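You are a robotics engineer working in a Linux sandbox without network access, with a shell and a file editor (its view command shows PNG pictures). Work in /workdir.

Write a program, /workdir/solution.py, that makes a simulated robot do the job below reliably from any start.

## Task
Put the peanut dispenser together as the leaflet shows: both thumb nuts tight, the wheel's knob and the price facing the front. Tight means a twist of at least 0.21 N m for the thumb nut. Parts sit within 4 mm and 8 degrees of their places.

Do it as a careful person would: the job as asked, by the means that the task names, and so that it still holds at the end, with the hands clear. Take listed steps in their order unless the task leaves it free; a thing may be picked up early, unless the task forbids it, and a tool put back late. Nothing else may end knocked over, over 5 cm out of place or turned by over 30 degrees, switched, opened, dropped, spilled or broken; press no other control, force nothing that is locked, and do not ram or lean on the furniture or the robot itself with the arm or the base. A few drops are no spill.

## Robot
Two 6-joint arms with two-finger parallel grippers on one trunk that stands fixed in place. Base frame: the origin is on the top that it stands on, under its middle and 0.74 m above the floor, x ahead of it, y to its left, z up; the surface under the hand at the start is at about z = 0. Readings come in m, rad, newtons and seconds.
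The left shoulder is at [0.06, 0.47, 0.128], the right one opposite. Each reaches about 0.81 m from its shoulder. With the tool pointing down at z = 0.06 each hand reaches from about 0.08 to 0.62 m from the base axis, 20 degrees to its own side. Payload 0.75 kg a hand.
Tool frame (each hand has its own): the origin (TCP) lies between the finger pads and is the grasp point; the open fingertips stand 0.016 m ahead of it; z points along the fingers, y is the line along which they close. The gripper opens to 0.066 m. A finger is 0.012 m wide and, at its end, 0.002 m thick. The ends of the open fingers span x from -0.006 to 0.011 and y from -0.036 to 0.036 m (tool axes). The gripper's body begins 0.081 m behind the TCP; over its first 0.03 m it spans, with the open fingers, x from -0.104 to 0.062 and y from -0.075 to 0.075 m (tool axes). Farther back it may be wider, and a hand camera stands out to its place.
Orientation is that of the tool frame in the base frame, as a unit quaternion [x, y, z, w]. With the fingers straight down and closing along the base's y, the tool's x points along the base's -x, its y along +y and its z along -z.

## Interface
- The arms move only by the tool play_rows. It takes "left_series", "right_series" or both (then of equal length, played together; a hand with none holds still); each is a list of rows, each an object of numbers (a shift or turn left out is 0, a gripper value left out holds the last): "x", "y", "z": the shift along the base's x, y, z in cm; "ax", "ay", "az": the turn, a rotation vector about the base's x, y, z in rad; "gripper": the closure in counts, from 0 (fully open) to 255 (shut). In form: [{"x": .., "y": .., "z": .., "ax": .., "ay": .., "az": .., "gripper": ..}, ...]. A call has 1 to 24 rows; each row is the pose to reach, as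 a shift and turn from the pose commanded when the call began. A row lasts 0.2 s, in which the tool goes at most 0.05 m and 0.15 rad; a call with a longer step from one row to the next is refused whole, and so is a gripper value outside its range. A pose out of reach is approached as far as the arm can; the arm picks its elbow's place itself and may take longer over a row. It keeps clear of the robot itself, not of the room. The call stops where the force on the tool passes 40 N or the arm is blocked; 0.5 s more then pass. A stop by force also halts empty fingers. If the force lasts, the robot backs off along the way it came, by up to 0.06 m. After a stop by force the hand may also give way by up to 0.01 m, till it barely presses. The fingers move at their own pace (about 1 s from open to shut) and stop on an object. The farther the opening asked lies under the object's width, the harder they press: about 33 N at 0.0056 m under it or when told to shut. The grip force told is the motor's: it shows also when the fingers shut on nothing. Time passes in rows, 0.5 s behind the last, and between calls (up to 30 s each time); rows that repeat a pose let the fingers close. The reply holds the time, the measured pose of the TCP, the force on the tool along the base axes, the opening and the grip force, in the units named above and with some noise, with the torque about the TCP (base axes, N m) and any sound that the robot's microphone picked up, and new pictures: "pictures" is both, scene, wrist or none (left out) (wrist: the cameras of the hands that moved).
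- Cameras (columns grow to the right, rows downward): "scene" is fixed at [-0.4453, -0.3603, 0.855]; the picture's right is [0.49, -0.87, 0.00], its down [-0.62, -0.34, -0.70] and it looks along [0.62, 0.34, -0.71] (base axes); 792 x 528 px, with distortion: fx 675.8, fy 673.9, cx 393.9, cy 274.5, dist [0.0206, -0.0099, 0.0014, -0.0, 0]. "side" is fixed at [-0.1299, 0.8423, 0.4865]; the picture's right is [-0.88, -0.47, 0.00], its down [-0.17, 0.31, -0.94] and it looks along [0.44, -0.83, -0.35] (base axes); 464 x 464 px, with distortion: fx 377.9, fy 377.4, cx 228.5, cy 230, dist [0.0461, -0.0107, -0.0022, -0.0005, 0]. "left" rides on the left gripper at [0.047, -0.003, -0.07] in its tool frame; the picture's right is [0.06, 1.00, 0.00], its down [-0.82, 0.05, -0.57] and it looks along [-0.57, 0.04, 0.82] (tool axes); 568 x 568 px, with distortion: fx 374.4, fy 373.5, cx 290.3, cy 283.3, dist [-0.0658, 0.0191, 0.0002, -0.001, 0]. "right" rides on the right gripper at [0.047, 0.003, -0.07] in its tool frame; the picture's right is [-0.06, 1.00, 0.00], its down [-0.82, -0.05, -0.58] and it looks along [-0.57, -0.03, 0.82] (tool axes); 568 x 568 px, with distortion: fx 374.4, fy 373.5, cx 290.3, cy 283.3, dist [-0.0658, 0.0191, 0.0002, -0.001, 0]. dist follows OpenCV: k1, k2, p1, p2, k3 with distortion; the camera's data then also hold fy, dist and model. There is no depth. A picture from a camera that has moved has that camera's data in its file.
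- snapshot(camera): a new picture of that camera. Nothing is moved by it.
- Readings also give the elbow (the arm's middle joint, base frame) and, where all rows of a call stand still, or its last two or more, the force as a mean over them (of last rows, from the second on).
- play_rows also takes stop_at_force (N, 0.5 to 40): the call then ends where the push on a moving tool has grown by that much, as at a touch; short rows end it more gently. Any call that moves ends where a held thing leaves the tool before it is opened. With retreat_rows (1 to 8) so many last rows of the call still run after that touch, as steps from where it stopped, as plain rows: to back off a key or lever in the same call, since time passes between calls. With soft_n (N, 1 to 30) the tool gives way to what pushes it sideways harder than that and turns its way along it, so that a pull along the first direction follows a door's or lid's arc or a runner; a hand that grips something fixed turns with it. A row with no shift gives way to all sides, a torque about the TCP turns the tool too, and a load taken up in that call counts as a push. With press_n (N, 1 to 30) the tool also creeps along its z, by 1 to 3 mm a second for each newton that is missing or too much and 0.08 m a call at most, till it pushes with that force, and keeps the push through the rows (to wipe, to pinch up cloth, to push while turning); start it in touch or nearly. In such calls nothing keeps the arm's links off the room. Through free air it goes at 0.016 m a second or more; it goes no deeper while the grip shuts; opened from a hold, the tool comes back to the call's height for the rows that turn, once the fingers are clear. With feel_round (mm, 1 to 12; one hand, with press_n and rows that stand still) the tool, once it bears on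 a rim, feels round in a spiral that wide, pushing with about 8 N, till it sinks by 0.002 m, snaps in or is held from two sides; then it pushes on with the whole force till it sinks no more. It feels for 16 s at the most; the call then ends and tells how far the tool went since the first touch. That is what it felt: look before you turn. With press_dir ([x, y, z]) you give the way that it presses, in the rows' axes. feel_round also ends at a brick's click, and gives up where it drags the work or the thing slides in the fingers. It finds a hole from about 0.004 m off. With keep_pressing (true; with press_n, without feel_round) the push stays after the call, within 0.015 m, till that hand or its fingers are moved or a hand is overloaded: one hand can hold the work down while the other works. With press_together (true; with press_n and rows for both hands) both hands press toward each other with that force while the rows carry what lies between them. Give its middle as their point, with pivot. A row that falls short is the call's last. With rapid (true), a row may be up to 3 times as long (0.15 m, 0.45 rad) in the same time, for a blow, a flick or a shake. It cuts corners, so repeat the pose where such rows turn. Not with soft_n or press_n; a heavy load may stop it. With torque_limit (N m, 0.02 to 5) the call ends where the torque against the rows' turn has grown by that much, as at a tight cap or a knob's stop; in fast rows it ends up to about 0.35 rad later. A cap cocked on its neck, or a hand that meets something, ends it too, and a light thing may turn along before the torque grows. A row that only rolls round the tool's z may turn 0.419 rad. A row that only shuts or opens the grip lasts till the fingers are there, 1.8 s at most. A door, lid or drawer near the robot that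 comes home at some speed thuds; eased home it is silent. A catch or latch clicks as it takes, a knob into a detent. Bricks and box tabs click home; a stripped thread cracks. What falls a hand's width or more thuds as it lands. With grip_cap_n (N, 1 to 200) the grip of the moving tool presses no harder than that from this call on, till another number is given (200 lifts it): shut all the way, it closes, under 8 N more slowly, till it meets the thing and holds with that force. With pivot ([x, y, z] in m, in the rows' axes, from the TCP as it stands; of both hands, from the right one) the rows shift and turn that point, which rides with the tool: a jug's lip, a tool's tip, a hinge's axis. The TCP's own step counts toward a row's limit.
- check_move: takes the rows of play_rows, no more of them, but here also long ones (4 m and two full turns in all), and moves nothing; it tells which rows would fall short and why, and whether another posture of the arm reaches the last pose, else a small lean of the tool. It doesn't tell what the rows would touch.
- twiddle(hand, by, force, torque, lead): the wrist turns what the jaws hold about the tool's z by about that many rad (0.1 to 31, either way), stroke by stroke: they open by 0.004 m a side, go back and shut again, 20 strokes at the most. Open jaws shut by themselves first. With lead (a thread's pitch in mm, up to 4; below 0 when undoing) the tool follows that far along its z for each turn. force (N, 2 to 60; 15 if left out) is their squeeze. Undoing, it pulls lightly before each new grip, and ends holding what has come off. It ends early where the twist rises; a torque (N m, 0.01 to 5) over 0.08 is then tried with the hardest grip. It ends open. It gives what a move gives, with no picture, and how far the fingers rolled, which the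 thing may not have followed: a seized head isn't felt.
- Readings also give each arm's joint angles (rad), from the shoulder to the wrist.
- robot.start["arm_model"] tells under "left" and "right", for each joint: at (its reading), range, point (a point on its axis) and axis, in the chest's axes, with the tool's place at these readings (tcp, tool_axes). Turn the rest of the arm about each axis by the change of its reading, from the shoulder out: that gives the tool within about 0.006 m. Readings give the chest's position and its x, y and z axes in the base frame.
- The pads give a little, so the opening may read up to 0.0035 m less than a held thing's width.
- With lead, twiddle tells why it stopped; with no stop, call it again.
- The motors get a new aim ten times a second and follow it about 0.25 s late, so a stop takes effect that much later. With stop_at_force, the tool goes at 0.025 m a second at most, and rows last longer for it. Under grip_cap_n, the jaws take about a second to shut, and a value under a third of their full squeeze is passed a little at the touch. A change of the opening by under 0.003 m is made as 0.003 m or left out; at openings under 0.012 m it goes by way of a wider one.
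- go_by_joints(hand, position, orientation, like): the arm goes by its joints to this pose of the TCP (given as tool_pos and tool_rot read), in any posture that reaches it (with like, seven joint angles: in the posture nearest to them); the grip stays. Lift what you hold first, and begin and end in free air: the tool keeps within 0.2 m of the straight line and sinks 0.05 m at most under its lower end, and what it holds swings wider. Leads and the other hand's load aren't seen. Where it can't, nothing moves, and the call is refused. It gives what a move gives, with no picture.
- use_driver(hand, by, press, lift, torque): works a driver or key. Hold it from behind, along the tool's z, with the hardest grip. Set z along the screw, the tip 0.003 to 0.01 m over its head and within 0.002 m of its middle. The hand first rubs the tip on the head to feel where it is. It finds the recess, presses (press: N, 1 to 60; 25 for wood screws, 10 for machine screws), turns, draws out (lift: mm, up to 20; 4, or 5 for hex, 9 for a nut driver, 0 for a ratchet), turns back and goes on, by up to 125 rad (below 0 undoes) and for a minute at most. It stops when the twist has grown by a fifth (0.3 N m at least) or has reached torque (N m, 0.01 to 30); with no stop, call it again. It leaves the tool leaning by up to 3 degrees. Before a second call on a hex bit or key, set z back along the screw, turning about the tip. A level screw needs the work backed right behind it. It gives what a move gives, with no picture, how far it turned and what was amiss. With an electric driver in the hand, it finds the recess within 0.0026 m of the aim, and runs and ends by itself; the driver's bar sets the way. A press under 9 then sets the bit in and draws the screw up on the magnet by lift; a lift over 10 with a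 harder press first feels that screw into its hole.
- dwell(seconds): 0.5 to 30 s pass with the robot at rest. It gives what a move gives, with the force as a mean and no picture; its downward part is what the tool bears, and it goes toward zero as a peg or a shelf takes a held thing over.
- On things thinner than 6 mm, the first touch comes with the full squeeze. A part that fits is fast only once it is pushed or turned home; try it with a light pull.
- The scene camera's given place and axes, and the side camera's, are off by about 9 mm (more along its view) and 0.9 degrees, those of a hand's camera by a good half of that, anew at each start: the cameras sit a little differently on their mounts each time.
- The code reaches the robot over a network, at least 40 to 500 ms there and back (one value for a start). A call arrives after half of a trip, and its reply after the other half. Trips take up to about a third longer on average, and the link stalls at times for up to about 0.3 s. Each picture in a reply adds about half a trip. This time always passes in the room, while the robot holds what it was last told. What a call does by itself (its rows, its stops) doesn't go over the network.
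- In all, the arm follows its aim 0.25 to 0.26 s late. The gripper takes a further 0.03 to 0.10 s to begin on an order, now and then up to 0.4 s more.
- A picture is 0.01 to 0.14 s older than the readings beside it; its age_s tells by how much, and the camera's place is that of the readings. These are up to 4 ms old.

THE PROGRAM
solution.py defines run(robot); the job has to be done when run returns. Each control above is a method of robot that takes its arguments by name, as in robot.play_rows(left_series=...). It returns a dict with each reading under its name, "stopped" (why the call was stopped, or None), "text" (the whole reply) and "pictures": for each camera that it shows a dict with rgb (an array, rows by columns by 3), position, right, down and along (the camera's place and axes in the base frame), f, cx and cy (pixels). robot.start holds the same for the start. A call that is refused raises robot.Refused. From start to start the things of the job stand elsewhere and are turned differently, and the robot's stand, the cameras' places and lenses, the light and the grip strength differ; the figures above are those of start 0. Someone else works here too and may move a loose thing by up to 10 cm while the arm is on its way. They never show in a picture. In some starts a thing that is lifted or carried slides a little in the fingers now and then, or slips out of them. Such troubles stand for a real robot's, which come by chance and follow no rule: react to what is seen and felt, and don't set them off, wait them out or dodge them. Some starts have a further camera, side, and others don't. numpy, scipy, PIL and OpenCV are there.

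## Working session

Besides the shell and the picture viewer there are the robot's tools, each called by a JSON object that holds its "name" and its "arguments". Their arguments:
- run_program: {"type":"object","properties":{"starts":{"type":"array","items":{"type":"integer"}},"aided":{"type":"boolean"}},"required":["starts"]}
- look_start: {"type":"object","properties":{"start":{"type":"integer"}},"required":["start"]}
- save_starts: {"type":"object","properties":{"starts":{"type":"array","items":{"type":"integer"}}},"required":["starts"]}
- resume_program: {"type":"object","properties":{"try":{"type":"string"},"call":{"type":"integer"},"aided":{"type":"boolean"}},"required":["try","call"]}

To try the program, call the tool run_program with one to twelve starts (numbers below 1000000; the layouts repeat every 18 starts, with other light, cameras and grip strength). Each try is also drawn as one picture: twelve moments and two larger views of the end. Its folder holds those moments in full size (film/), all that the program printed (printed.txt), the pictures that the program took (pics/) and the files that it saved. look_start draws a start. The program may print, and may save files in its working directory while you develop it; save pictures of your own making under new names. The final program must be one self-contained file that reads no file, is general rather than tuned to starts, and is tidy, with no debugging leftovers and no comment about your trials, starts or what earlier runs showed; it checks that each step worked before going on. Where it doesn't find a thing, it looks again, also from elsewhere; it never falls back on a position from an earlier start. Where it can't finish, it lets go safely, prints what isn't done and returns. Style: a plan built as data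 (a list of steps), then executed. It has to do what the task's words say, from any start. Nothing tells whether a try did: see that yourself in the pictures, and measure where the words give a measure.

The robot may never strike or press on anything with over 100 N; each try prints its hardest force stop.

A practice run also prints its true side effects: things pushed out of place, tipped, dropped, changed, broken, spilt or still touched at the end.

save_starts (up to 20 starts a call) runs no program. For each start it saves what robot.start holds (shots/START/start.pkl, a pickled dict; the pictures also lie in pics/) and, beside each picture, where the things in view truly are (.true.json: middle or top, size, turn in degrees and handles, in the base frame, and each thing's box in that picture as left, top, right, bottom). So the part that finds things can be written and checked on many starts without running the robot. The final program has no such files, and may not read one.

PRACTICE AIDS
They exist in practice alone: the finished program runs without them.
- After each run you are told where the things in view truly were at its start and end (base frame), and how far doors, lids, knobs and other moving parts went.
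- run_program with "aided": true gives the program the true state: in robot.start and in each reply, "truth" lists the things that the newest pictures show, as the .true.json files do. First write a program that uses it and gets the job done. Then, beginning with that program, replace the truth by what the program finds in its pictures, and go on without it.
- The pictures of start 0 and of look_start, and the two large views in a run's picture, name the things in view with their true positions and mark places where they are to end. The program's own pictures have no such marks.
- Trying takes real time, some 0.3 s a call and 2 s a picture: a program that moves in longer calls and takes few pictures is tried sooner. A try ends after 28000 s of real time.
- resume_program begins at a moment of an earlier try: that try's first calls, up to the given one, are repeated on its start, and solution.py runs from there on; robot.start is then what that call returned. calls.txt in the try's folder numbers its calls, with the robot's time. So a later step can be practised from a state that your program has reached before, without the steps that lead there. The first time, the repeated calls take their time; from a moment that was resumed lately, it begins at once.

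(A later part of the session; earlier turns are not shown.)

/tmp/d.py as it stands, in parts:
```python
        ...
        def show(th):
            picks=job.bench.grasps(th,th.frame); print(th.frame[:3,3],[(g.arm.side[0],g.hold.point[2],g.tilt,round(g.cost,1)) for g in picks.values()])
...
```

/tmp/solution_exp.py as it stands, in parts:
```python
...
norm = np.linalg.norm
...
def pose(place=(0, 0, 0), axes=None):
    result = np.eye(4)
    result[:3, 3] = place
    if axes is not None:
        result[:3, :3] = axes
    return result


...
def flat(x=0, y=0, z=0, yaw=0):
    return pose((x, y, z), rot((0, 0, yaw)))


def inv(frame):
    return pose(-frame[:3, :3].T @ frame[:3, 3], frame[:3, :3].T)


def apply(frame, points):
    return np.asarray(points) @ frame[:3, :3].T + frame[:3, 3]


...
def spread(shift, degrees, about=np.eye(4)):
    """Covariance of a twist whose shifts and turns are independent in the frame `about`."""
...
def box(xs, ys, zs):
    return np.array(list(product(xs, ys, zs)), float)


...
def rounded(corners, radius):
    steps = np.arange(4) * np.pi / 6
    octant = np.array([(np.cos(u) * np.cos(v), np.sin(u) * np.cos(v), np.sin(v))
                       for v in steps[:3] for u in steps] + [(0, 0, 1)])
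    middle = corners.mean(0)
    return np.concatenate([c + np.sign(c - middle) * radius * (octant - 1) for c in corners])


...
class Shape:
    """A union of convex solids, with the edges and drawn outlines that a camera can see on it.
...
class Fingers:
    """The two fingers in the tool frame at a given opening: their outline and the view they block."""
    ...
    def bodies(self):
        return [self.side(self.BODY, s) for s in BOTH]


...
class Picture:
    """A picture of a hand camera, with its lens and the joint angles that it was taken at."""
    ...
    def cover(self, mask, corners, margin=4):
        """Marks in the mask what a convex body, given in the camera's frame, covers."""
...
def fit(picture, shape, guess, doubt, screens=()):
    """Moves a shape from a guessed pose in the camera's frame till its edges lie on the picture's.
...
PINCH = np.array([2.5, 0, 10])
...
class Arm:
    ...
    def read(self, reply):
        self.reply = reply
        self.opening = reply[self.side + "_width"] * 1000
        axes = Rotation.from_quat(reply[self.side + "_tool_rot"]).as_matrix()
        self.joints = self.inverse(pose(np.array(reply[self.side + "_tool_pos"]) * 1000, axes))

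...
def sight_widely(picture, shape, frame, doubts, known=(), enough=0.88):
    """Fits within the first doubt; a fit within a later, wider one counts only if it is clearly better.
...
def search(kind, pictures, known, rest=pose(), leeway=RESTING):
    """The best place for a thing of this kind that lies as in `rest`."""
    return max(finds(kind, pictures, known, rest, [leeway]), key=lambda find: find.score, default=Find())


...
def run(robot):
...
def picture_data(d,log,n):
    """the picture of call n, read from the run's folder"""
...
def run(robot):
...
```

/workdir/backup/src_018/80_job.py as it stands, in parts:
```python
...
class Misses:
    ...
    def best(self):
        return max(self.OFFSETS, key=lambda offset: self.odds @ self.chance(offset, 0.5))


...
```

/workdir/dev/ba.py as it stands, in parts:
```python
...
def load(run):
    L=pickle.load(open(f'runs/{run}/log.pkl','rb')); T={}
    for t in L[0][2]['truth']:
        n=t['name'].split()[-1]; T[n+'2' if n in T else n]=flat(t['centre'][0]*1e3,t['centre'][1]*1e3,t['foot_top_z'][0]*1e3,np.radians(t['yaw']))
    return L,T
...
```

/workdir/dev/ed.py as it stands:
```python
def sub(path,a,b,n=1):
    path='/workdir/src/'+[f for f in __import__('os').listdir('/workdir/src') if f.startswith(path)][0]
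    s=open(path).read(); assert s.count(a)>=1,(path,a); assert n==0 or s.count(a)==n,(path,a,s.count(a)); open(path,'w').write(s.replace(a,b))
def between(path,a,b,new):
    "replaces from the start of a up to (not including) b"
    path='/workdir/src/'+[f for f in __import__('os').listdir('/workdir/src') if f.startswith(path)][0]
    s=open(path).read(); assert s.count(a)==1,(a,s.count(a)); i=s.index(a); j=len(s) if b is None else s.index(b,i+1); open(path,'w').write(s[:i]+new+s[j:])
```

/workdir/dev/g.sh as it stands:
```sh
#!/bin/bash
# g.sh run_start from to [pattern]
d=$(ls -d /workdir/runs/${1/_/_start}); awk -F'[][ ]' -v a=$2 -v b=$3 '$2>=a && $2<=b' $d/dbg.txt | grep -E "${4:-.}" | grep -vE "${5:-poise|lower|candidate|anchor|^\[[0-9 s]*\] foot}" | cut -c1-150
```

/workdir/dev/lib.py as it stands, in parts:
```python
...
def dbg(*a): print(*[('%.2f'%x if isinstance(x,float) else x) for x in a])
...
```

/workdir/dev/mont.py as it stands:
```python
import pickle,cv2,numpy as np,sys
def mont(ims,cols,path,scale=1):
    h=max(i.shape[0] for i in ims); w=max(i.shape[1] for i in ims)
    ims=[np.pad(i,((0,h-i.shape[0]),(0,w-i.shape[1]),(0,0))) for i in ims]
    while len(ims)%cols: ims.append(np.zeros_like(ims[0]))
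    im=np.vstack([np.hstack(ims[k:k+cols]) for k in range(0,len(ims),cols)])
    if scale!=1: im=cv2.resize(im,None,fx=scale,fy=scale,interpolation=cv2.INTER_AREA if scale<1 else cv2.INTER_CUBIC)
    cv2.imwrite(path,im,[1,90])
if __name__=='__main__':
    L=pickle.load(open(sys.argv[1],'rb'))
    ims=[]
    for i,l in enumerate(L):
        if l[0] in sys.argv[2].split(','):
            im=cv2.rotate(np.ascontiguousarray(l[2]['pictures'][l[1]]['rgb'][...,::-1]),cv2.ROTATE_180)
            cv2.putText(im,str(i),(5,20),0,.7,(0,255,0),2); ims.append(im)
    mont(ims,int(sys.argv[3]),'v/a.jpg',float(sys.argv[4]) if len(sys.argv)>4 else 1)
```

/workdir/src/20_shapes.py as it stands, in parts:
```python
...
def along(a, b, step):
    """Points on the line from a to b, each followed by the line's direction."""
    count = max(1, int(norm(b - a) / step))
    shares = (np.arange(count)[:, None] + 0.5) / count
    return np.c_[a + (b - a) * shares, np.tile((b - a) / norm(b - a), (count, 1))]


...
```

View /workdir/v/a.jpg

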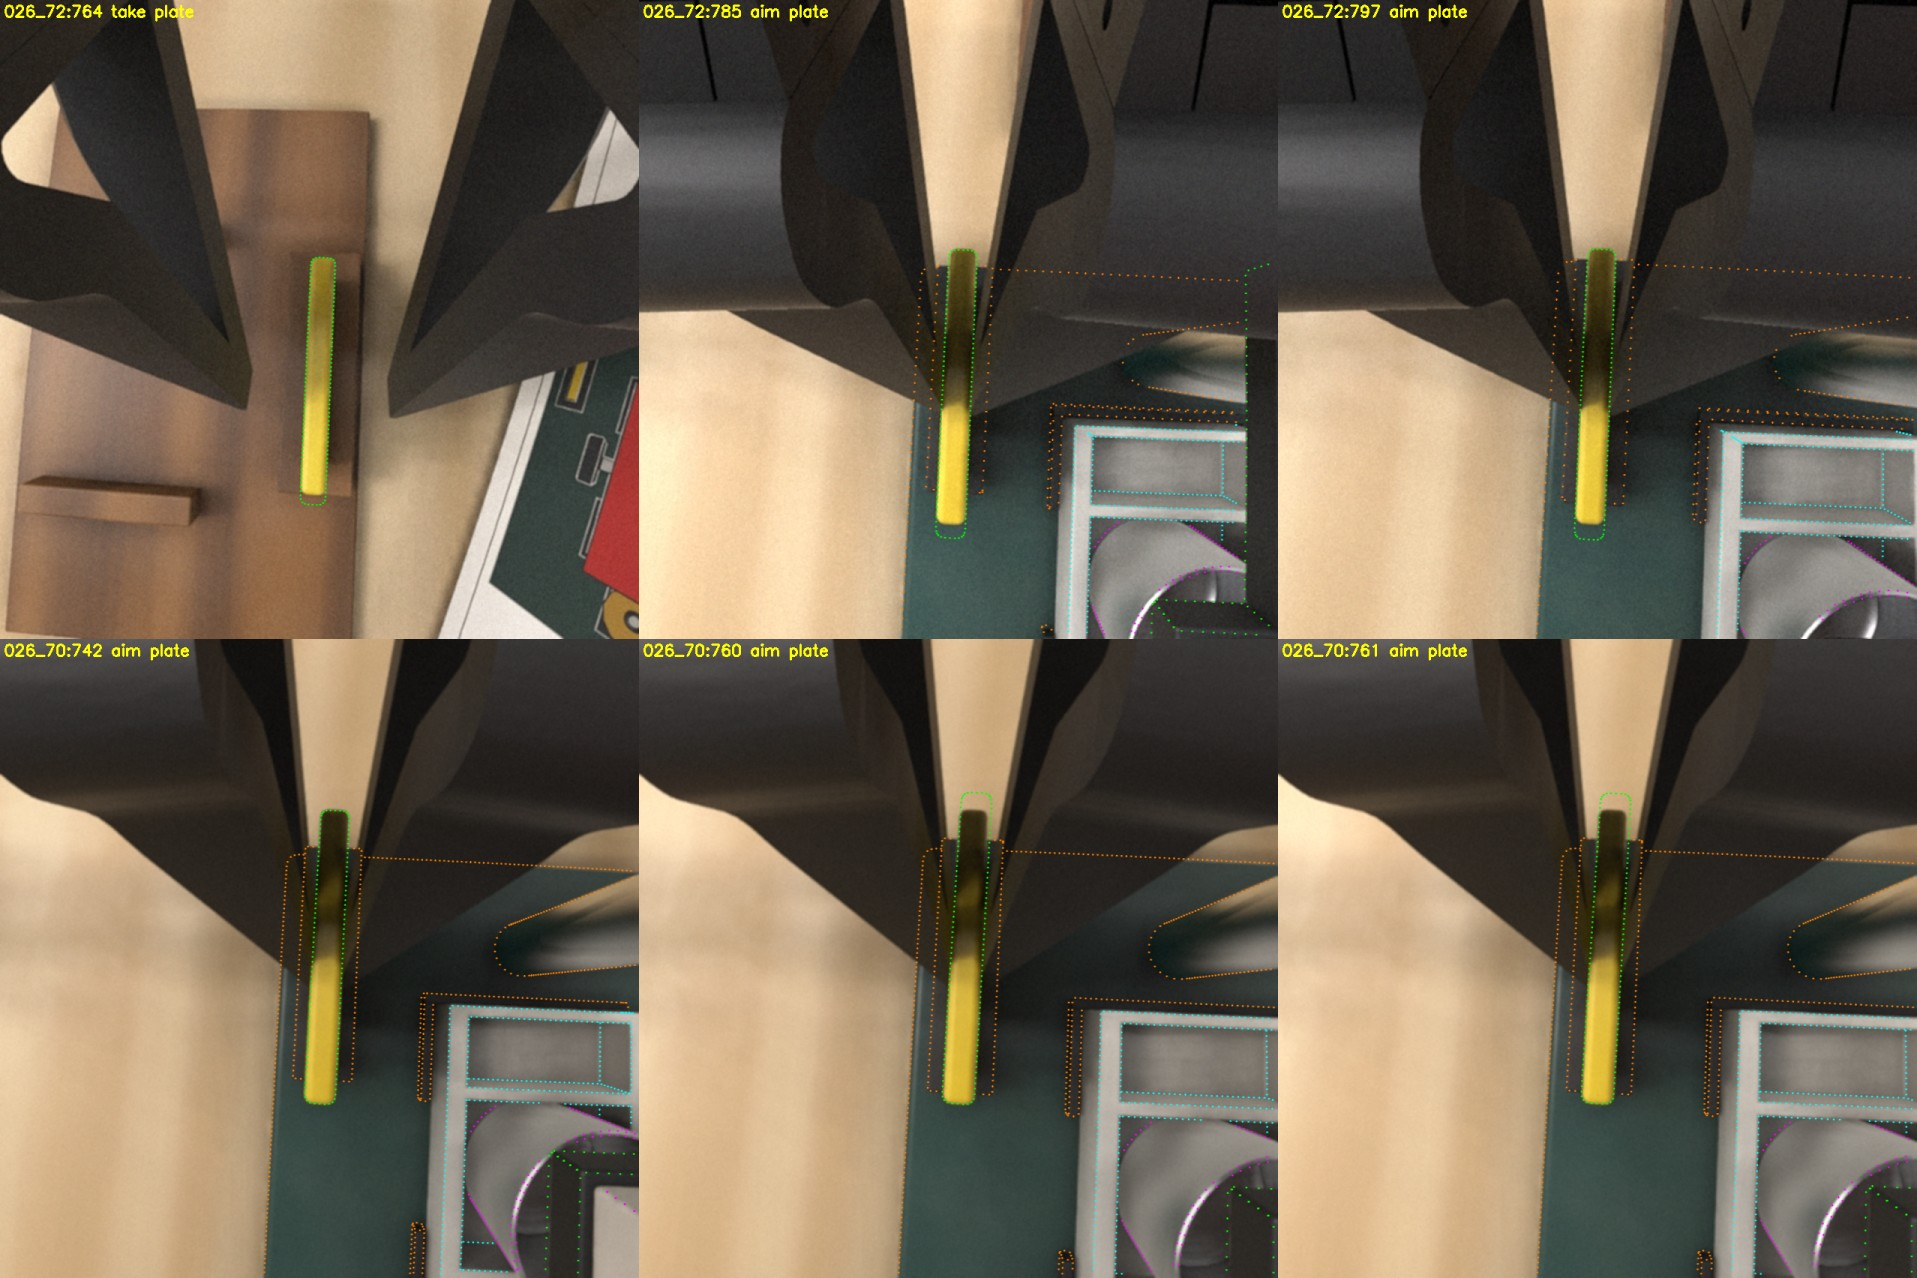

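```bash
cd /workdir && cat dev/lib.py dev/show.py dev/common.py | head -120; cat dev/t30.py | head -40
```

```text
"""dev: load src/*.py as one module namespace"""
import glob,os,sys,pickle,time
os.environ['OMP_NUM_THREADS']='1'; os.environ['OPENBLAS_NUM_THREADS']='1'
for f in sorted(glob.glob('/workdir/src/*.py')):
    exec(compile(open(f).read(),f,'exec'))
np.set_printoptions(precision=2,suppress=True,linewidth=170)
exec(open('/workdir/dev/common.py').read())
sys.path.insert(0,'/workdir/dev')
from mont import mont
def dbg(*a): print(*[('%.2f'%x if isinstance(x,float) else x) for x in a])
def mmdeg(T): return untwist(T)/[1,1,1,DEG,DEG,DEG]
exec(open('/workdir/dev/lib.py').read())
# show.py run:call,call ... [-c cols] [-s scale]: pictures with the noted outlines
args=sys.argv[1:]; cols=3; sc=0.67
if '-c' in args: i=args.index('-c'); cols=int(args[i+1]); del args[i:i+2]
if '-s' in args: i=args.index('-s'); sc=float(args[i+1]); del args[i:i+2]
class A: joints=None
ims=[]
for a in args:
    r,calls=a.split(':'); d=glob.glob('/workdir/runs/'+r.replace('_','_start'))[0]
    log,notes=pickle.load(open(d+'/log.pkl','rb')); snaps=[l for l in log if l[1]=='snapshot']
    if '-' in calls: lo,hi=map(int,calls.split('-')); sel=[l for l in snaps if lo<=l[0]<=hi]
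    else: sel=[[l for l in snaps if l[0]<=int(c)][-1] for c in calls.split(',')]
    for n,_,kw,rep in sel:
        p=Picture(picture_data(d,log,n),A); ns=[x for x in notes if x[1]==n]
        its=[(SHAPES[k],f) for k,f in ns[-1][4]] if ns else []
        ims.append(draw(p,[(s,f,[o for o in its if o[1] is not f]) for s,f in its],1.5,True,'%s:%d %s'%(r,n,'%s %s'%(ns[-1][0],ns[-1][4][0][0]) if ns else '')))
if os.path.exists('v/a.jpg'): os.remove('v/a.jpg')
mont(ims,cols,'v/a.jpg',sc); print(len(ims))
KIND={'catch dish':'dish','measuring cup':'cup','dispenser bridge':'bridge','price plate':'plate','dispenser spout':'spout','wheel housing':'housing','paddle wheel':'wheel','clear hopper':'hopper','hopper lid':'lid','thumb nut':'nut','peanut case':'case','drying board':'board','dispenser leaflet':'leaflet','dispenser foot':'foot'}
def truth_frames(truth):
    out={}
    for t in truth:
        k=KIND.get(t['name'])
        if k is None: continue
        c=np.array(t['centre'])*1000; f=flat(c[0],c[1],t['foot_top_z'][0]*1000,t['yaw']*DEG)
        if k=='wheel': f=f@flat(0,8.5,0)
        if k=='nut': k='nut 2' if 'nut 1' in out else 'nut 1'
        out[k]=f
    return out
def draw(picture,items,scale=2,rotate=True,text=None):
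    im=cv2.resize(np.ascontiguousarray(picture.rgb[...,::-1]),None,fx=scale,fy=scale,interpolation=cv2.INTER_CUBIC)
    cols=[(0,255,0),(255,0,255),(255,255,0),(0,128,255)]
    for i,it in enumerate(items):
        p,px,n=outline(picture,it[0],it[1],it[2] if len(it)>2 else (),500)
        for u in px: cv2.circle(im,tuple((((u+.5)*scale-.5)*8).round().astype(int).tolist()),5,cols[i%4],-1,cv2.LINE_AA,3)
    if rotate: im=cv2.rotate(im,cv2.ROTATE_180)
    if text: cv2.putText(im,text,(5,22),0,.7,(0,255,255),2)
    return im
def layout(n):
    import json,glob
    th={}
    for f in sorted(glob.glob(f'/workdir/shots/{n%18}/pics/*.true.json')):
        for t in json.load(open(f))['things']: th[(t['name'],tuple(t['centre']))]=t
    return truth_frames(list(th.values()))
def load_run(d):
    """-> log with rgb restored, notes"""
    import glob,os
    log,notes=pickle.load(open(d+'/log.pkl','rb'))
    files={c:sorted(glob.glob(d+'/pics/*_%s.png'%c),key=lambda f:int(os.path.basename(f).split('_')[0])) for c in('left','right','scene','side')}
    for n,name,kw,rep in log[::-1]:
        for cam,v in rep['pictures'].items():
            if files[cam]: v['rgb']=np.ascontiguousarray(cv2.imread(files[cam].pop())[...,::-1]); v['call']=n
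    return log,notes
def replay(d):
    """-> arms, pictures (uncalibrated), truth frames"""
    log,notes=load_run(d)
    class R: pass
    robot=R(); robot.start=log[0][3]; arms=[Arm(robot,s) for s in('left','right')]; pics=[]
    for n,name,kw,rep in log[1:]:
        if name=='snapshot':
            robot.snapshot=lambda camera:rep; a=arms[kw['camera']=='right']; p=a.look()
            if p: pics.append(p)
        elif 'left_width' in rep:
            for a in arms:
                if a.side+'_series' in kw or kw.get('hand')==a.side: a.read(rep)
    n=int(d.rstrip('/').split('start')[-1]); TR=layout(n); TR.setdefault('foot',flat(280,-80,0,-np.pi/2))
    return arms,pics,TR
def picture_data(d,log,n):
    """the picture of call n, read from the run's folder"""
    import glob,os
    cam=next(iter([l for l in log if l[0]==n][0][3]['pictures']))
    calls=[l[0] for l in log if cam in l[3]['pictures']]
    files=sorted(glob.glob(d+'/pics/*_%s.png'%cam),key=lambda f:int(os.path.basename(f).split('_')[0]))
    v=dict([l for l in log if l[0]==n][0][3]['pictures'][cam]); v['call']=n
    v['rgb']=np.ascontiguousarray(cv2.imread(files[len(files)-len(calls)+calls.index(n)])[...,::-1]); return v
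exec(open('/workdir/dev/lib.py').read())
class A: joints=None
def hop(zc=16.2,zs=48.2,old=False,sx=24,sy=25):
    profile = ((60, 108), (60, zs), (28, zc))
    faces = [np.array([(x * u, y * s, z) for x, z in profile for u in BOTH for y in (25, 28)]) for s in BOTH]
    ends = [np.array([((x - t) * s, y, z) for x, z in profile[k:k + 2] for t in (0, 3) for y in (-25, 25)]) for s in BOTH for k in (0, 1)]
    labels = [np.array([(x, 28 * s, z) for x, z in ((-40, 63.7), (40, 63.7), (40, 91.4), (-40, 91.4))]) for s in BOTH]
    return Shape(faces + ends + walls(28,28,8,zc,3)+ walls(sx, sy, 0, 8, 3.5), labels)
items=[]
for d in sorted(glob.glob('/workdir/runs/023_start*')):
    log,notes=pickle.load(open(d+'/log.pkl','rb'))
    for x in notes:
        if x[0]=='take' and x[4][0][0]=='hopper':
            p=Picture(picture_data(d,log,x[1]),A)
            items.append((d[-2:],x[1],p,x[4][0][1]))
print(len(items))
def ev(shape):
    r=[fit(p,shape,f,spread(1,0.5)) for _,_,p,f in items]
    return np.mean([x.score for x in r]), np.mean([x.score*x.count for x in r]), np.mean([mmdeg(inv(i[3])@x.frame) for i,x in zip(items,r)],0)
print('old',ev(SHAPES['hopper']))
for zc in (13,14,15,16,17,18): print(zc,ev(hop(zc)))
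for zs in (47,47.6,49): print('zs',zs,ev(hop(16,zs)))
for sx,sy in ((24,24),(24.5,24.5),(25,25),(23.5,23.5)): print('s',sx,sy,ev(hop(16,48,sx=sx,sy=sy)))
```

```bash
cd /workdir && cat > /tmp/e.py <<'EOF'
exec(open('dev/ed.py').read())
sub('20', "count = max(1, int(norm(b - a) / step))", "count = max(1, int(norm((b - a) / step)))")
EOF
python /tmp/e.py; cat > dev/t32.py <<'EOF'
exec(open('/workdir/dev/lib.py').read())
import re
class A: joints=None
def plate(t,step,r=1.5,L=30): return Shape([rounded(box((-L, L), (-t, t), (0, 42)), r)], step=np.array(step), yellow=True)
V={'old':plate(3,1),'t3.1':plate(3.1,1),'t3.15':plate(3.15,1),'dense':plate(3,(2,.2,2)),'d3.1':plate(3.1,(2,.2,2)),'d3.1b':plate(3.1,(1.5,.3,1.5))}
items=[]
for d in sorted(glob.glob('/workdir/runs/02[1367]_start*')):
    log,notes=pickle.load(open(d+'/log.pkl','rb'))
    txt=open(d+'/dbg.txt').read()
    takes=[x for x in notes if x[0]=='take' and x[4][0][0]=='plate'][:2]
    z=9
    for x in takes:
        m=re.search(r'\[%d \d+s\] take plate \S+ \[(.*?)\]'%x[1],txt); z+=float(m.group(1).split()[2])
        items.append(('take',d[-11:],x[1],Picture(picture_data(d,log,x[1]),A),x[4][0][1],z))
pickle.dump(items,open('/tmp/pl.pkl','wb')) if 0 else None
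res=[]
for tag,d,n,p,f,z in items:
    row=[]
    for k,s in V.items():
        g=f@flat(z=9-z)
        r=sight_widely(type('P',(),{})() if 0 else p,s,g,[]) if 0 else fit(p,s,g,spread((3,3,1.5),(.5,.5,3)))
        row+= [(inv(g)@r.frame)[2,3],r.score]
    res.append(row); print(d,n,'%.1f'%(z-9),np.array(row))
res=np.array(res); print(list(V)); print(res.mean(0)); print(res.std(0))
EOF
python dev/t32.py | tail -64
```

```text
021_start45 830 0.2 [0.77 0.75 0.38 0.73 0.27 0.73 0.76 0.78 0.52 0.77 0.64 0.75]
021_start46 865 0.4 [0.47 0.85 0.3  0.85 0.21 0.85 0.52 0.88 0.42 0.88 0.42 0.87]
021_start46 874 -0.1 [-0.13  0.91 -0.26  0.9  -0.33  0.9  -0.1   0.9  -0.17  0.89 -0.16  0.9 ]
021_start47 844 -0.2 [-0.15  0.95 -0.36  0.95 -0.48  0.95 -0.17  0.96 -0.28  0.95 -0.26  0.95]
021_start47 846 -0.3 [-0.31  0.96 -0.45  0.96 -0.53  0.95 -0.33  0.95 -0.4   0.95 -0.39  0.96]
023_start49 272 1.7 [0.96 0.93 0.67 0.94 0.47 0.94 0.83 0.91 0.67 0.92 0.69 0.93]
023_start49 274 1.6 [0.66 0.82 0.43 0.83 0.31 0.83 0.57 0.85 0.46 0.86 0.47 0.85]
023_start50 1012 2.5 [2.58 0.87 2.39 0.87 2.28 0.87 2.74 0.87 2.65 0.87 2.64 0.87]
023_start50 1015 2.9 [2.84 0.8  2.66 0.81 2.56 0.8  2.83 0.79 2.75 0.79 2.75 0.8 ]
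023_start51 1155 1.3 [1.37 0.95 1.17 0.95 1.06 0.95 1.5  0.96 1.4  0.96 1.38 0.96]
023_start51 1158 2.1 [2.04 0.91 1.63 0.96 1.39 0.94 1.87 0.93 1.76 0.95 1.75 0.96]
023_start52 921 1.1 [1.1  0.97 0.89 0.98 0.79 0.98 1.14 0.97 1.04 0.97 1.03 0.97]
023_start52 926 1.5 [1.49 0.97 1.33 0.97 1.24 0.97 1.54 0.96 1.45 0.96 1.45 0.97]
023_start53 243 4.1 [2.02 0.88 1.36 0.94 1.   0.95 1.5  0.88 1.27 0.92 1.3  0.93]
023_start53 245 4.5 [3.72 0.88 0.42 0.93 0.2  0.95 0.38 0.85 0.29 0.91 0.32 0.93]
023_start54 999 -0.1 [-0.06  0.9  -0.58  0.93 -0.85  0.93 -0.4   0.92 -0.57  0.93 -0.54  0.94]
023_start54 1001 0.2 [ 0.33  0.84 -0.19  0.9  -0.45  0.91  0.02  0.84 -0.16  0.87 -0.15  0.89]
023_start55 1332 0.7 [0.7  0.91 0.44 0.92 0.31 0.92 0.69 0.92 0.59 0.92 0.58 0.92]
023_start55 1336 0.6 [0.62 0.83 0.41 0.84 0.28 0.82 0.59 0.84 0.49 0.83 0.49 0.84]
023_start56 915 2.0 [2.02 0.85 1.47 0.88 1.22 0.87 1.81 0.81 1.65 0.82 1.64 0.85]
023_start56 919 2.3 [2.29 0.82 1.76 0.85 1.48 0.83 2.13 0.75 1.95 0.76 1.93 0.8 ]
023_start57 1093 1.1 [1.07 0.94 0.92 0.94 0.83 0.93 1.2  0.94 1.11 0.94 1.11 0.94]
023_start57 1102 1.2 [1.17 0.93 1.06 0.93 0.99 0.93 1.21 0.92 1.14 0.92 1.15 0.93]
023_start58 1048 1.7 [1.65 0.86 1.14 0.89 0.88 0.88 1.48 0.89 1.33 0.9  1.32 0.89]
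023_start58 1054 1.6 [1.53 0.82 1.33 0.83 1.23 0.82 1.5  0.81 1.4  0.82 1.39 0.82]
026_start61 887 1.8 [1.82 0.93 1.62 0.93 1.52 0.92 1.92 0.95 1.81 0.94 1.8  0.94]
026_start61 889 3.0 [2.94 0.85 2.57 0.93 2.35 0.92 2.76 0.89 2.64 0.93 2.64 0.92]
026_start62 975 0.6 [0.66 0.91 0.45 0.91 0.34 0.9  0.72 0.93 0.61 0.92 0.62 0.91]
026_start62 979 3.3 [1.25 0.81 0.85 0.88 0.64 0.88 1.   0.84 0.89 0.88 0.9  0.88]
026_start63 797 0.4 [0.47 0.97 0.3  0.96 0.22 0.96 0.55 0.96 0.46 0.96 0.46 0.96]
026_start63 799 0.7 [0.63 0.94 0.42 0.94 0.32 0.94 0.59 0.93 0.52 0.93 0.52 0.94]
026_start64 791 -0.5 [-0.48  0.97 -0.68  0.97 -0.81  0.96 -0.49  0.97 -0.59  0.96 -0.58  0.97]
026_start64 796 -0.3 [-0.15  0.86 -0.61  0.91 -0.85  0.87 -0.35  0.87 -0.53  0.89 -0.52  0.9 ]
026_start65 854 0.5 [0.51 0.92 0.34 0.92 0.24 0.92 0.6  0.94 0.5  0.94 0.51 0.93]
026_start65 857 0.5 [0.47 0.82 0.35 0.83 0.27 0.81 0.46 0.87 0.39 0.87 0.39 0.84]
026_start66 857 0.2 [ 0.17  0.96 -0.    0.96 -0.1   0.96  0.21  0.96  0.12  0.96  0.13  0.96]
026_start66 864 0.1 [ 0.13  0.96  0.01  0.96 -0.07  0.96  0.14  0.95  0.08  0.94  0.08  0.95]
026_start67 1143 2.4 [ 2.56  0.85  0.44  0.85 -0.47  0.85  2.02  0.83  0.36  0.84  0.42  0.85]
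026_start67 1148 2.7 [ 2.58  0.74  1.32  0.71 -0.13  0.69  2.32  0.77  1.58  0.73  1.44  0.72]
026_start68 837 2.3 [2.36 0.9  2.14 0.91 2.03 0.91 2.54 0.91 2.42 0.92 2.4  0.92]
026_start68 839 3.0 [2.93 0.91 2.76 0.92 2.67 0.92 3.   0.88 2.92 0.89 2.92 0.9 ]
026_start69 837 1.9 [1.99 0.89 1.45 0.96 1.17 0.97 1.62 0.92 1.45 0.96 1.47 0.96]
026_start69 840 1.9 [1.84 0.96 1.61 0.97 1.45 0.95 1.83 0.95 1.73 0.95 1.73 0.96]
026_start70 709 2.1 [2.15 0.78 1.66 0.88 1.39 0.92 1.58 0.84 1.43 0.91 1.51 0.9 ]
026_start70 711 2.2 [2.21 0.76 1.8  0.91 1.59 0.94 1.81 0.82 1.69 0.91 1.72 0.91]
026_start71 1159 0.2 [ 0.26  0.94  0.08  0.94 -0.02  0.94  0.32  0.95  0.23  0.94  0.24  0.94]
026_start71 1161 0.5 [0.5  0.9  0.38 0.9  0.31 0.89 0.52 0.9  0.45 0.9  0.46 0.9 ]
026_start72 762 0.6 [ 0.59  0.8   0.09  0.89 -0.18  0.91  0.04  0.86 -0.11  0.92 -0.04  0.9 ]
026_start72 764 3.9 [ 3.82  0.84 -0.26  0.9  -0.45  0.93 -0.27  0.83 -0.38  0.91 -0.34  0.91]
027_start37 178 1.5 [1.47 0.96 0.97 0.98 0.73 0.96 1.38 0.96 1.25 0.96 1.24 0.97]
027_start37 180 1.7 [1.67 0.97 1.48 0.97 1.41 0.97 1.73 0.98 1.62 0.97 1.62 0.97]
027_start41 216 2.1 [2.12 0.83 1.59 0.92 1.31 0.94 1.61 0.87 1.45 0.92 1.52 0.92]
027_start41 218 3.7 [3.64 0.85 1.12 0.93 0.89 0.95 1.18 0.86 1.06 0.92 1.09 0.93]
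027_start67 184 1.3 [1.27 0.94 0.73 0.96 0.52 0.94 1.06 0.95 0.89 0.95 0.9  0.96]
027_start67 193 0.7 [0.66 0.89 0.5  0.89 0.39 0.88 0.66 0.9  0.58 0.9  0.59 0.9 ]
027_start70 158 1.1 [1.07 0.97 0.91 0.97 0.84 0.97 1.25 0.95 1.16 0.95 1.15 0.96]
027_start70 160 1.8 [1.82 0.96 1.67 0.97 1.58 0.96 1.8  0.94 1.73 0.95 1.73 0.96]
027_start71 228 1.9 [1.95 0.8  1.46 0.9  1.18 0.93 1.4  0.85 1.25 0.92 1.32 0.91]
027_start71 230 0.8 [0.67 0.92 0.48 0.94 0.38 0.94 0.6  0.91 0.53 0.93 0.53 0.94]
027_start72 147 0.9 [0.88 0.84 0.34 0.93 0.07 0.95 0.3  0.88 0.15 0.93 0.22 0.93]
027_start72 149 -0.1 [-0.11  0.94 -0.25  0.95 -0.33  0.95 -0.12  0.93 -0.2   0.94 -0.2   0.94]
['old', 't3.1', 't3.15', 'dense', 'd3.1', 'd3.1b']
[1.33 0.89 0.86 0.91 0.65 0.91 1.12 0.9  0.94 0.91 0.95 0.91]
[1.05 0.07 0.83 0.06 0.83 0.07 0.89 0.07 0.84 0.07 0.84 0.06]
```

```bash
cd /workdir && cat > dev/t33.py <<'EOF'
exec(open('/workdir/dev/lib.py').read())
import re
from multiprocessing import Pool
class A: joints=None
def plate(t,step,r=1.5,L=30): return Shape([rounded(box((-L, L), (-t, t), (0, 42)), r)], step=np.array(step), yellow=True)
V={'old':plate(3,1),'t3.15':plate(3.15,1),'d3.1':plate(3.1,(2,.2,2)),'d3.15':plate(3.15,(2,.2,2)),'d3.15c':plate(3.15,(3,.15,3))}
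def one(d):
    log,notes=pickle.load(open(d+'/log.pkl','rb'))
    cks=sorted(glob.glob(d+'/ck*.pkl'))
    aims=[x for x in notes if x[0]=='aim' and x[4][0][0]=='plate']
    if not aims or not cks: return None
    st=pickle.load(open(cks[-1],'rb')); out=[]
    aims=aims[:6]; side=aims[0][2]; mount=st['arms'][side=='right']['mount']
    pics=[]
    for x in aims:
        p=Picture(picture_data(d,log,x[1]),A); op=[l for l in log if l[0]<x[1] and 'left_width' in l[3]][-1][3][side+'_width']*1000
        for body in Fingers(op).bodies(): p.cover(p.blocked,apply(inv(mount),body))
        pics.append(p)
    if op>20: return None
    f0=aims[0][4][0][1]; pinch=inv(mount@f0)@pose(PINCH)
    doubts=[spread((1.5,.4,1.5),.3,pinch),spread((5,.4,5),(.6,.3,.6),pinch)]
    line=d[-11:]+' '
    for k,s in V.items():
        r=[]
        for p in pics:
            for dz in (-3,0,3):
                g=f0@flat(z=dz); best=fit(p,s,g,doubts[0]); guess=g
                for _ in range(2):
                    if best.score<.88:
                        seen=fit(p,s,fit(p,s,guess,doubts[1]).frame,doubts[0]); guess=seen.frame
                        if seen.score>best.score+.07: best=seen
                r.append(np.r_[(inv(f0)@best.frame)[[0,2],3],best.score])
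        r=np.array(r); out.append(np.r_[r[:,:2].std(0),r[:,2].mean()])
        line+=' | %4.1f %4.1f ±%.1f %.1f %.2f'%(*np.median(r[:,:2],0),*r[:,:2].std(0),r[:,2].mean())
    print(line,flush=True); return out
with Pool(4) as P: res=[r for r in P.map(one,sorted(glob.glob('/workdir/runs/02[136]_start*'))) if r]
print(list(V)); print(np.mean(res,0).T); print(np.max(res,0).T)
EOF
nproc; python dev/t33.py
```

```text
2
021_start37  | -0.2 -0.7 ±0.1 0.2 0.86 | -0.1 -1.1 ±0.4 0.6 0.85 | -0.2 -0.8 ±0.1 0.1 0.79 | -0.2 -0.8 ±0.0 0.1 0.78 | -0.2 -0.8 ±0.1 0.1 0.74
021_start46  |  1.1  1.3 ±0.7 1.5 0.78 | -0.6 -3.2 ±1.1 1.5 0.70 |  1.0  1.3 ±0.0 0.0 0.79 |  1.0  1.2 ±0.0 0.0 0.77 |  1.0  1.3 ±0.0 0.0 0.80
021_start40  |  0.4 -0.0 ±0.2 0.0 0.81 |  0.0 -0.3 ±0.6 1.4 0.74 |  0.1 -0.1 ±0.0 0.0 0.82 |  0.0 -0.1 ±0.0 0.0 0.79 |  0.0 -0.1 ±0.0 0.0 0.81
021_start43  |  0.3 -0.1 ±0.0 0.0 0.80 |  0.2 -0.5 ±0.2 0.6 0.75 |  0.2 -0.2 ±0.0 0.0 0.86 |  0.2 -0.3 ±0.0 0.0 0.81 |  0.2 -0.3 ±0.0 0.0 0.83
021_start47  |  0.2  0.5 ±0.0 0.1 0.87 |  0.2  0.3 ±0.4 1.3 0.82 |  0.2  0.5 ±0.0 0.1 0.88 |  0.2  0.5 ±0.0 0.1 0.85 |  0.1  0.5 ±0.0 0.1 0.87
021_start44  |  0.4 -0.3 ±0.0 0.0 0.81 |  0.3 -0.5 ±0.0 0.0 0.77 |  0.3 -0.3 ±0.0 0.0 0.84 |  0.3 -0.4 ±0.0 0.0 0.81 |  0.3 -0.4 ±0.0 0.0 0.82
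021_start38  |  0.1 -1.0 ±0.0 0.0 0.88 |  0.1 -1.3 ±0.4 0.8 0.82 |  0.1 -1.0 ±0.0 0.0 0.89 |  0.1 -1.1 ±0.0 0.0 0.85 |  0.1 -1.1 ±0.0 0.0 0.86
023_start49  | -0.1 -0.8 ±0.1 0.2 0.91 | -0.1 -1.0 ±0.1 0.1 0.92 | -0.1 -0.9 ±0.1 0.2 0.90 | -0.1 -0.9 ±0.0 0.1 0.89 | -0.1 -0.9 ±0.0 0.1 0.87
021_start41  | -0.3  1.6 ±0.7 1.2 0.81 |  2.9 -1.2 ±0.1 0.1 0.91 |  2.5 -1.0 ±0.1 0.1 0.85 |  2.7 -1.1 ±0.1 0.1 0.85 |  2.7 -1.1 ±0.1 0.1 0.83
021_start39  |  0.4  0.5 ±0.0 0.0 0.91 |  0.3  0.3 ±0.0 0.0 0.92 |  0.3  0.4 ±0.0 0.0 0.92 |  0.3  0.4 ±0.0 0.0 0.90 |  0.3  0.4 ±0.0 0.0 0.90
021_start45  | -0.2 -0.3 ±1.0 1.8 0.84 |  0.8 -0.7 ±0.9 1.0 0.85 |  0.2 -0.5 ±0.6 1.6 0.76 |  0.4 -0.5 ±1.3 3.8 0.76 |  0.6 -0.7 ±3.2 0.4 0.78
023_start50  | -0.0 -0.7 ±0.3 1.0 0.74 | -0.1 -0.8 ±0.4 0.9 0.78 | -0.1 -0.7 ±0.0 0.0 0.83 | -0.1 -0.8 ±0.0 0.0 0.81 | -0.1 -0.8 ±0.0 0.0 0.82
021_start42  |  0.0 -0.4 ±0.0 0.0 0.75 |  0.3 -1.5 ±0.1 0.3 0.75 | -0.1 -0.5 ±0.0 0.0 0.82 | -0.1 -0.6 ±0.0 0.0 0.78 | -0.1 -0.6 ±0.0 0.0 0.80
023_start52  | -0.2 -1.1 ±0.0 0.0 0.83 | -0.2 -1.3 ±0.0 0.0 0.81 | -0.2 -1.1 ±0.0 0.0 0.88 | -0.2 -1.1 ±0.0 0.0 0.85 | -0.2 -1.1 ±0.0 0.0 0.86
023_start55  | -0.3 -1.1 ±0.1 0.2 0.90 | -0.2 -1.4 ±0.1 0.1 0.86 | -0.3 -1.2 ±0.1 0.2 0.89 | -0.3 -1.2 ±0.1 0.1 0.87 | -0.3 -1.2 ±0.1 0.2 0.87
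023_start58  | -0.2 -0.3 ±0.0 0.0 0.82 | -0.2 -0.6 ±0.2 0.4 0.81 | -0.2 -0.4 ±0.0 0.0 0.88 | -0.2 -0.4 ±0.0 0.0 0.83 | -0.2 -0.4 ±0.0 0.0 0.85
023_start53  | -0.1 -0.7 ±0.3 0.9 0.73 | -0.2 -1.1 ±0.0 0.1 0.79 | -0.2 -0.9 ±0.0 0.0 0.82 | -0.2 -0.9 ±0.0 0.0 0.81 | -0.2 -0.9 ±0.0 0.0 0.82
023_start56  | -0.2 -1.0 ±0.1 0.2 0.84 | -0.1 -1.3 ±0.2 0.3 0.84 | -0.2 -1.1 ±0.1 0.2 0.87 | -0.2 -1.1 ±0.0 0.0 0.85 | -0.2 -1.1 ±0.0 0.0 0.85
023_start51  | -0.1 -0.6 ±0.0 0.0 0.84 | -0.1 -0.9 ±0.2 0.5 0.84 | -0.1 -0.7 ±0.0 0.0 0.87 | -0.2 -0.7 ±0.0 0.0 0.84 | -0.1 -0.7 ±0.0 0.0 0.84
026_start64  |  0.1 -0.2 ±0.0 0.1 0.87 |  0.2 -0.4 ±0.0 0.0 0.85 |  0.1 -0.2 ±0.0 0.0 0.89 |  0.1 -0.3 ±0.0 0.0 0.86 |  0.1 -0.3 ±0.0 0.0 0.86
023_start57  |  0.2 -0.5 ±0.0 0.1 0.74 |  0.0 -0.6 ±0.1 0.3 0.79 |  0.0 -0.6 ±0.0 0.0 0.83 | -0.0 -0.6 ±0.0 0.0 0.82 | -0.0 -0.6 ±0.0 0.0 0.83
026_start61  | -0.0 -1.0 ±0.0 0.0 0.81 | -0.1 -1.4 ±0.1 0.2 0.80 | -0.1 -1.2 ±0.0 0.0 0.87 | -0.1 -1.2 ±0.0 0.0 0.84 | -0.1 -1.2 ±0.0 0.0 0.85
023_start54  | -0.2  0.1 ±0.2 0.8 0.79 |  0.1 -0.5 ±0.0 0.1 0.86 |  0.0 -0.3 ±0.1 0.1 0.86 |  0.0 -0.4 ±0.0 0.1 0.85 |  0.0 -0.3 ±0.1 0.1 0.85
026_start67  | -0.4  0.0 ±1.5 0.4 0.81 |  0.4 -0.4 ±1.5 0.9 0.79 | -0.1 -0.1 ±3.7 0.7 0.83 |  0.1 -0.2 ±3.7 0.6 0.81 |  0.0 -0.2 ±3.8 0.7 0.83
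026_start62  | -0.0  0.1 ±0.0 0.1 0.84 | -0.1 -0.2 ±0.2 0.7 0.82 | -0.1  0.0 ±0.0 0.1 0.88 | -0.1  0.0 ±0.0 0.1 0.85 | -0.1  0.0 ±0.0 0.1 0.87
026_start68  | -0.4 -0.9 ±0.5 1.7 0.71 | -0.5 -1.1 ±0.0 0.0 0.83 | -0.5 -1.1 ±0.0 0.0 0.83 | -0.5 -1.1 ±0.0 0.0 0.82 | -0.5 -1.1 ±0.0 0.0 0.83
026_start65  |  0.2 -0.4 ±0.0 0.0 0.73 |  1.3 -3.2 ±0.5 1.3 0.74 |  0.2 -0.4 ±0.0 0.0 0.72 |  0.1 -0.4 ±0.0 0.0 0.67 |  0.2 -0.4 ±0.0 0.0 0.68
026_start63  |  0.2 -0.4 ±0.1 0.1 0.80 |  0.1 -0.6 ±0.1 0.1 0.78 |  0.1 -0.4 ±0.0 0.0 0.86 |  0.1 -0.5 ±0.0 0.0 0.83 |  0.2 -0.5 ±0.0 0.0 0.85
026_start70  | -0.0 -0.7 ±1.0 2.0 0.62 | -0.2 -1.0 ±0.0 0.0 0.79 | -0.2 -1.0 ±0.0 0.1 0.80 | -0.2 -1.0 ±0.0 0.1 0.81 | -0.2 -1.0 ±0.0 0.1 0.82
026_start71  |  0.0 -0.4 ±0.0 0.0 0.74 | -0.1 -0.6 ±0.0 0.0 0.80 | -0.1 -0.5 ±0.0 0.0 0.84 | -0.1 -0.5 ±0.0 0.0 0.83 | -0.1 -0.5 ±0.0 0.0 0.84
026_start69  |  0.2  0.1 ±0.1 0.6 0.84 |  0.2 -0.1 ±0.2 0.3 0.87 |  0.1  0.1 ±0.0 0.1 0.83 |  0.1  0.1 ±0.1 0.2 0.81 |  0.1  0.0 ±0.0 0.1 0.79
026_start66  |  0.1 -0.6 ±0.0 0.0 0.79 |  0.9 -2.8 ±0.4 1.0 0.73 |  0.0 -0.6 ±0.0 0.0 0.81 |  0.0 -0.6 ±0.0 0.0 0.76 |  0.0 -0.6 ±0.0 0.0 0.79
026_start72  | -0.1 -0.7 ±0.2 0.7 0.71 | -1.4 -5.6 ±0.0 0.1 0.87 | -1.4 -5.5 ±0.0 0.1 0.88 | -1.4 -5.5 ±0.0 0.1 0.88 | -1.4 -5.5 ±0.0 0.1 0.88
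['old', 't3.15', 'd3.1', 'd3.15', 'd3.15c']
[[0.23 0.27 0.16 0.17 0.24]
 [0.43 0.46 0.11 0.18 0.07]
 [0.8  0.81 0.85 0.82 0.83]]
[[1.51 1.55 3.72 3.66 3.78]
 [2.   1.51 1.58 3.81 0.69]
 [0.91 0.92 0.92 0.9  0.9 ]]
```

```bash
cd /workdir && for r in 021_45 026_67 021_41; do dev/g.sh $r 0 99999 "FETCH plate|ATTEMPT plate|aim plate" | head -6 | cut -c1-100; done; python - <<'EOF'
import pickle,glob,subprocess
a=[]
for r in ('021_45','026_67','021_41'):
    log,notes=pickle.load(open(glob.glob('/workdir/runs/'+r.replace('_','_start'))[0]+'/log.pkl','rb'))
    aims=[x[1] for x in notes if x[0]=='aim' and x[4][0][0]=='plate']
    a.append('%s:%d,%d'%(r,aims[0],aims[-1]))
subprocess.run(['python','dev/show.py',*a,'-c','3','-s','0.75'],cwd='/workdir')
EOF
```

```text
[823 1544s] FETCH plate plate left tilt -40 [1.58, 3.1] None
[845 1589s] aim plate
[853 1599s] aim plate
[857 1605s] ATTEMPT plate [0. 0.] [-1.19 -0.35  4.74] 0.24 q2 1.99
[862 1611s] aim plate
[1138 2095s] FETCH plate plate left tilt -40 [1.44, 2.95] None
[1164 2141s] aim plate
[1173 2152s] aim plate
[1178 2160s] ATTEMPT plate [0. 0.] [-1.27 -1.04  4.84] 0.34 q2 2.30
[1183 2165s] aim plate
[886 1528s] FETCH plate plate left tilt -40 [1.42, 2.94] None
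[907 1567s] aim plate
[909 1572s] aim plate
[917 1581s] ATTEMPT plate [0. 0.] [0.97 0.07 9.2 ] 4.70 q2 1.97
[918 1581s] aim plate
[925 1590s] ATTEMPT plate [-0.25  0.  ] [ 1.41 -0.71  9.29] 4.79 q2 1.97
6
```

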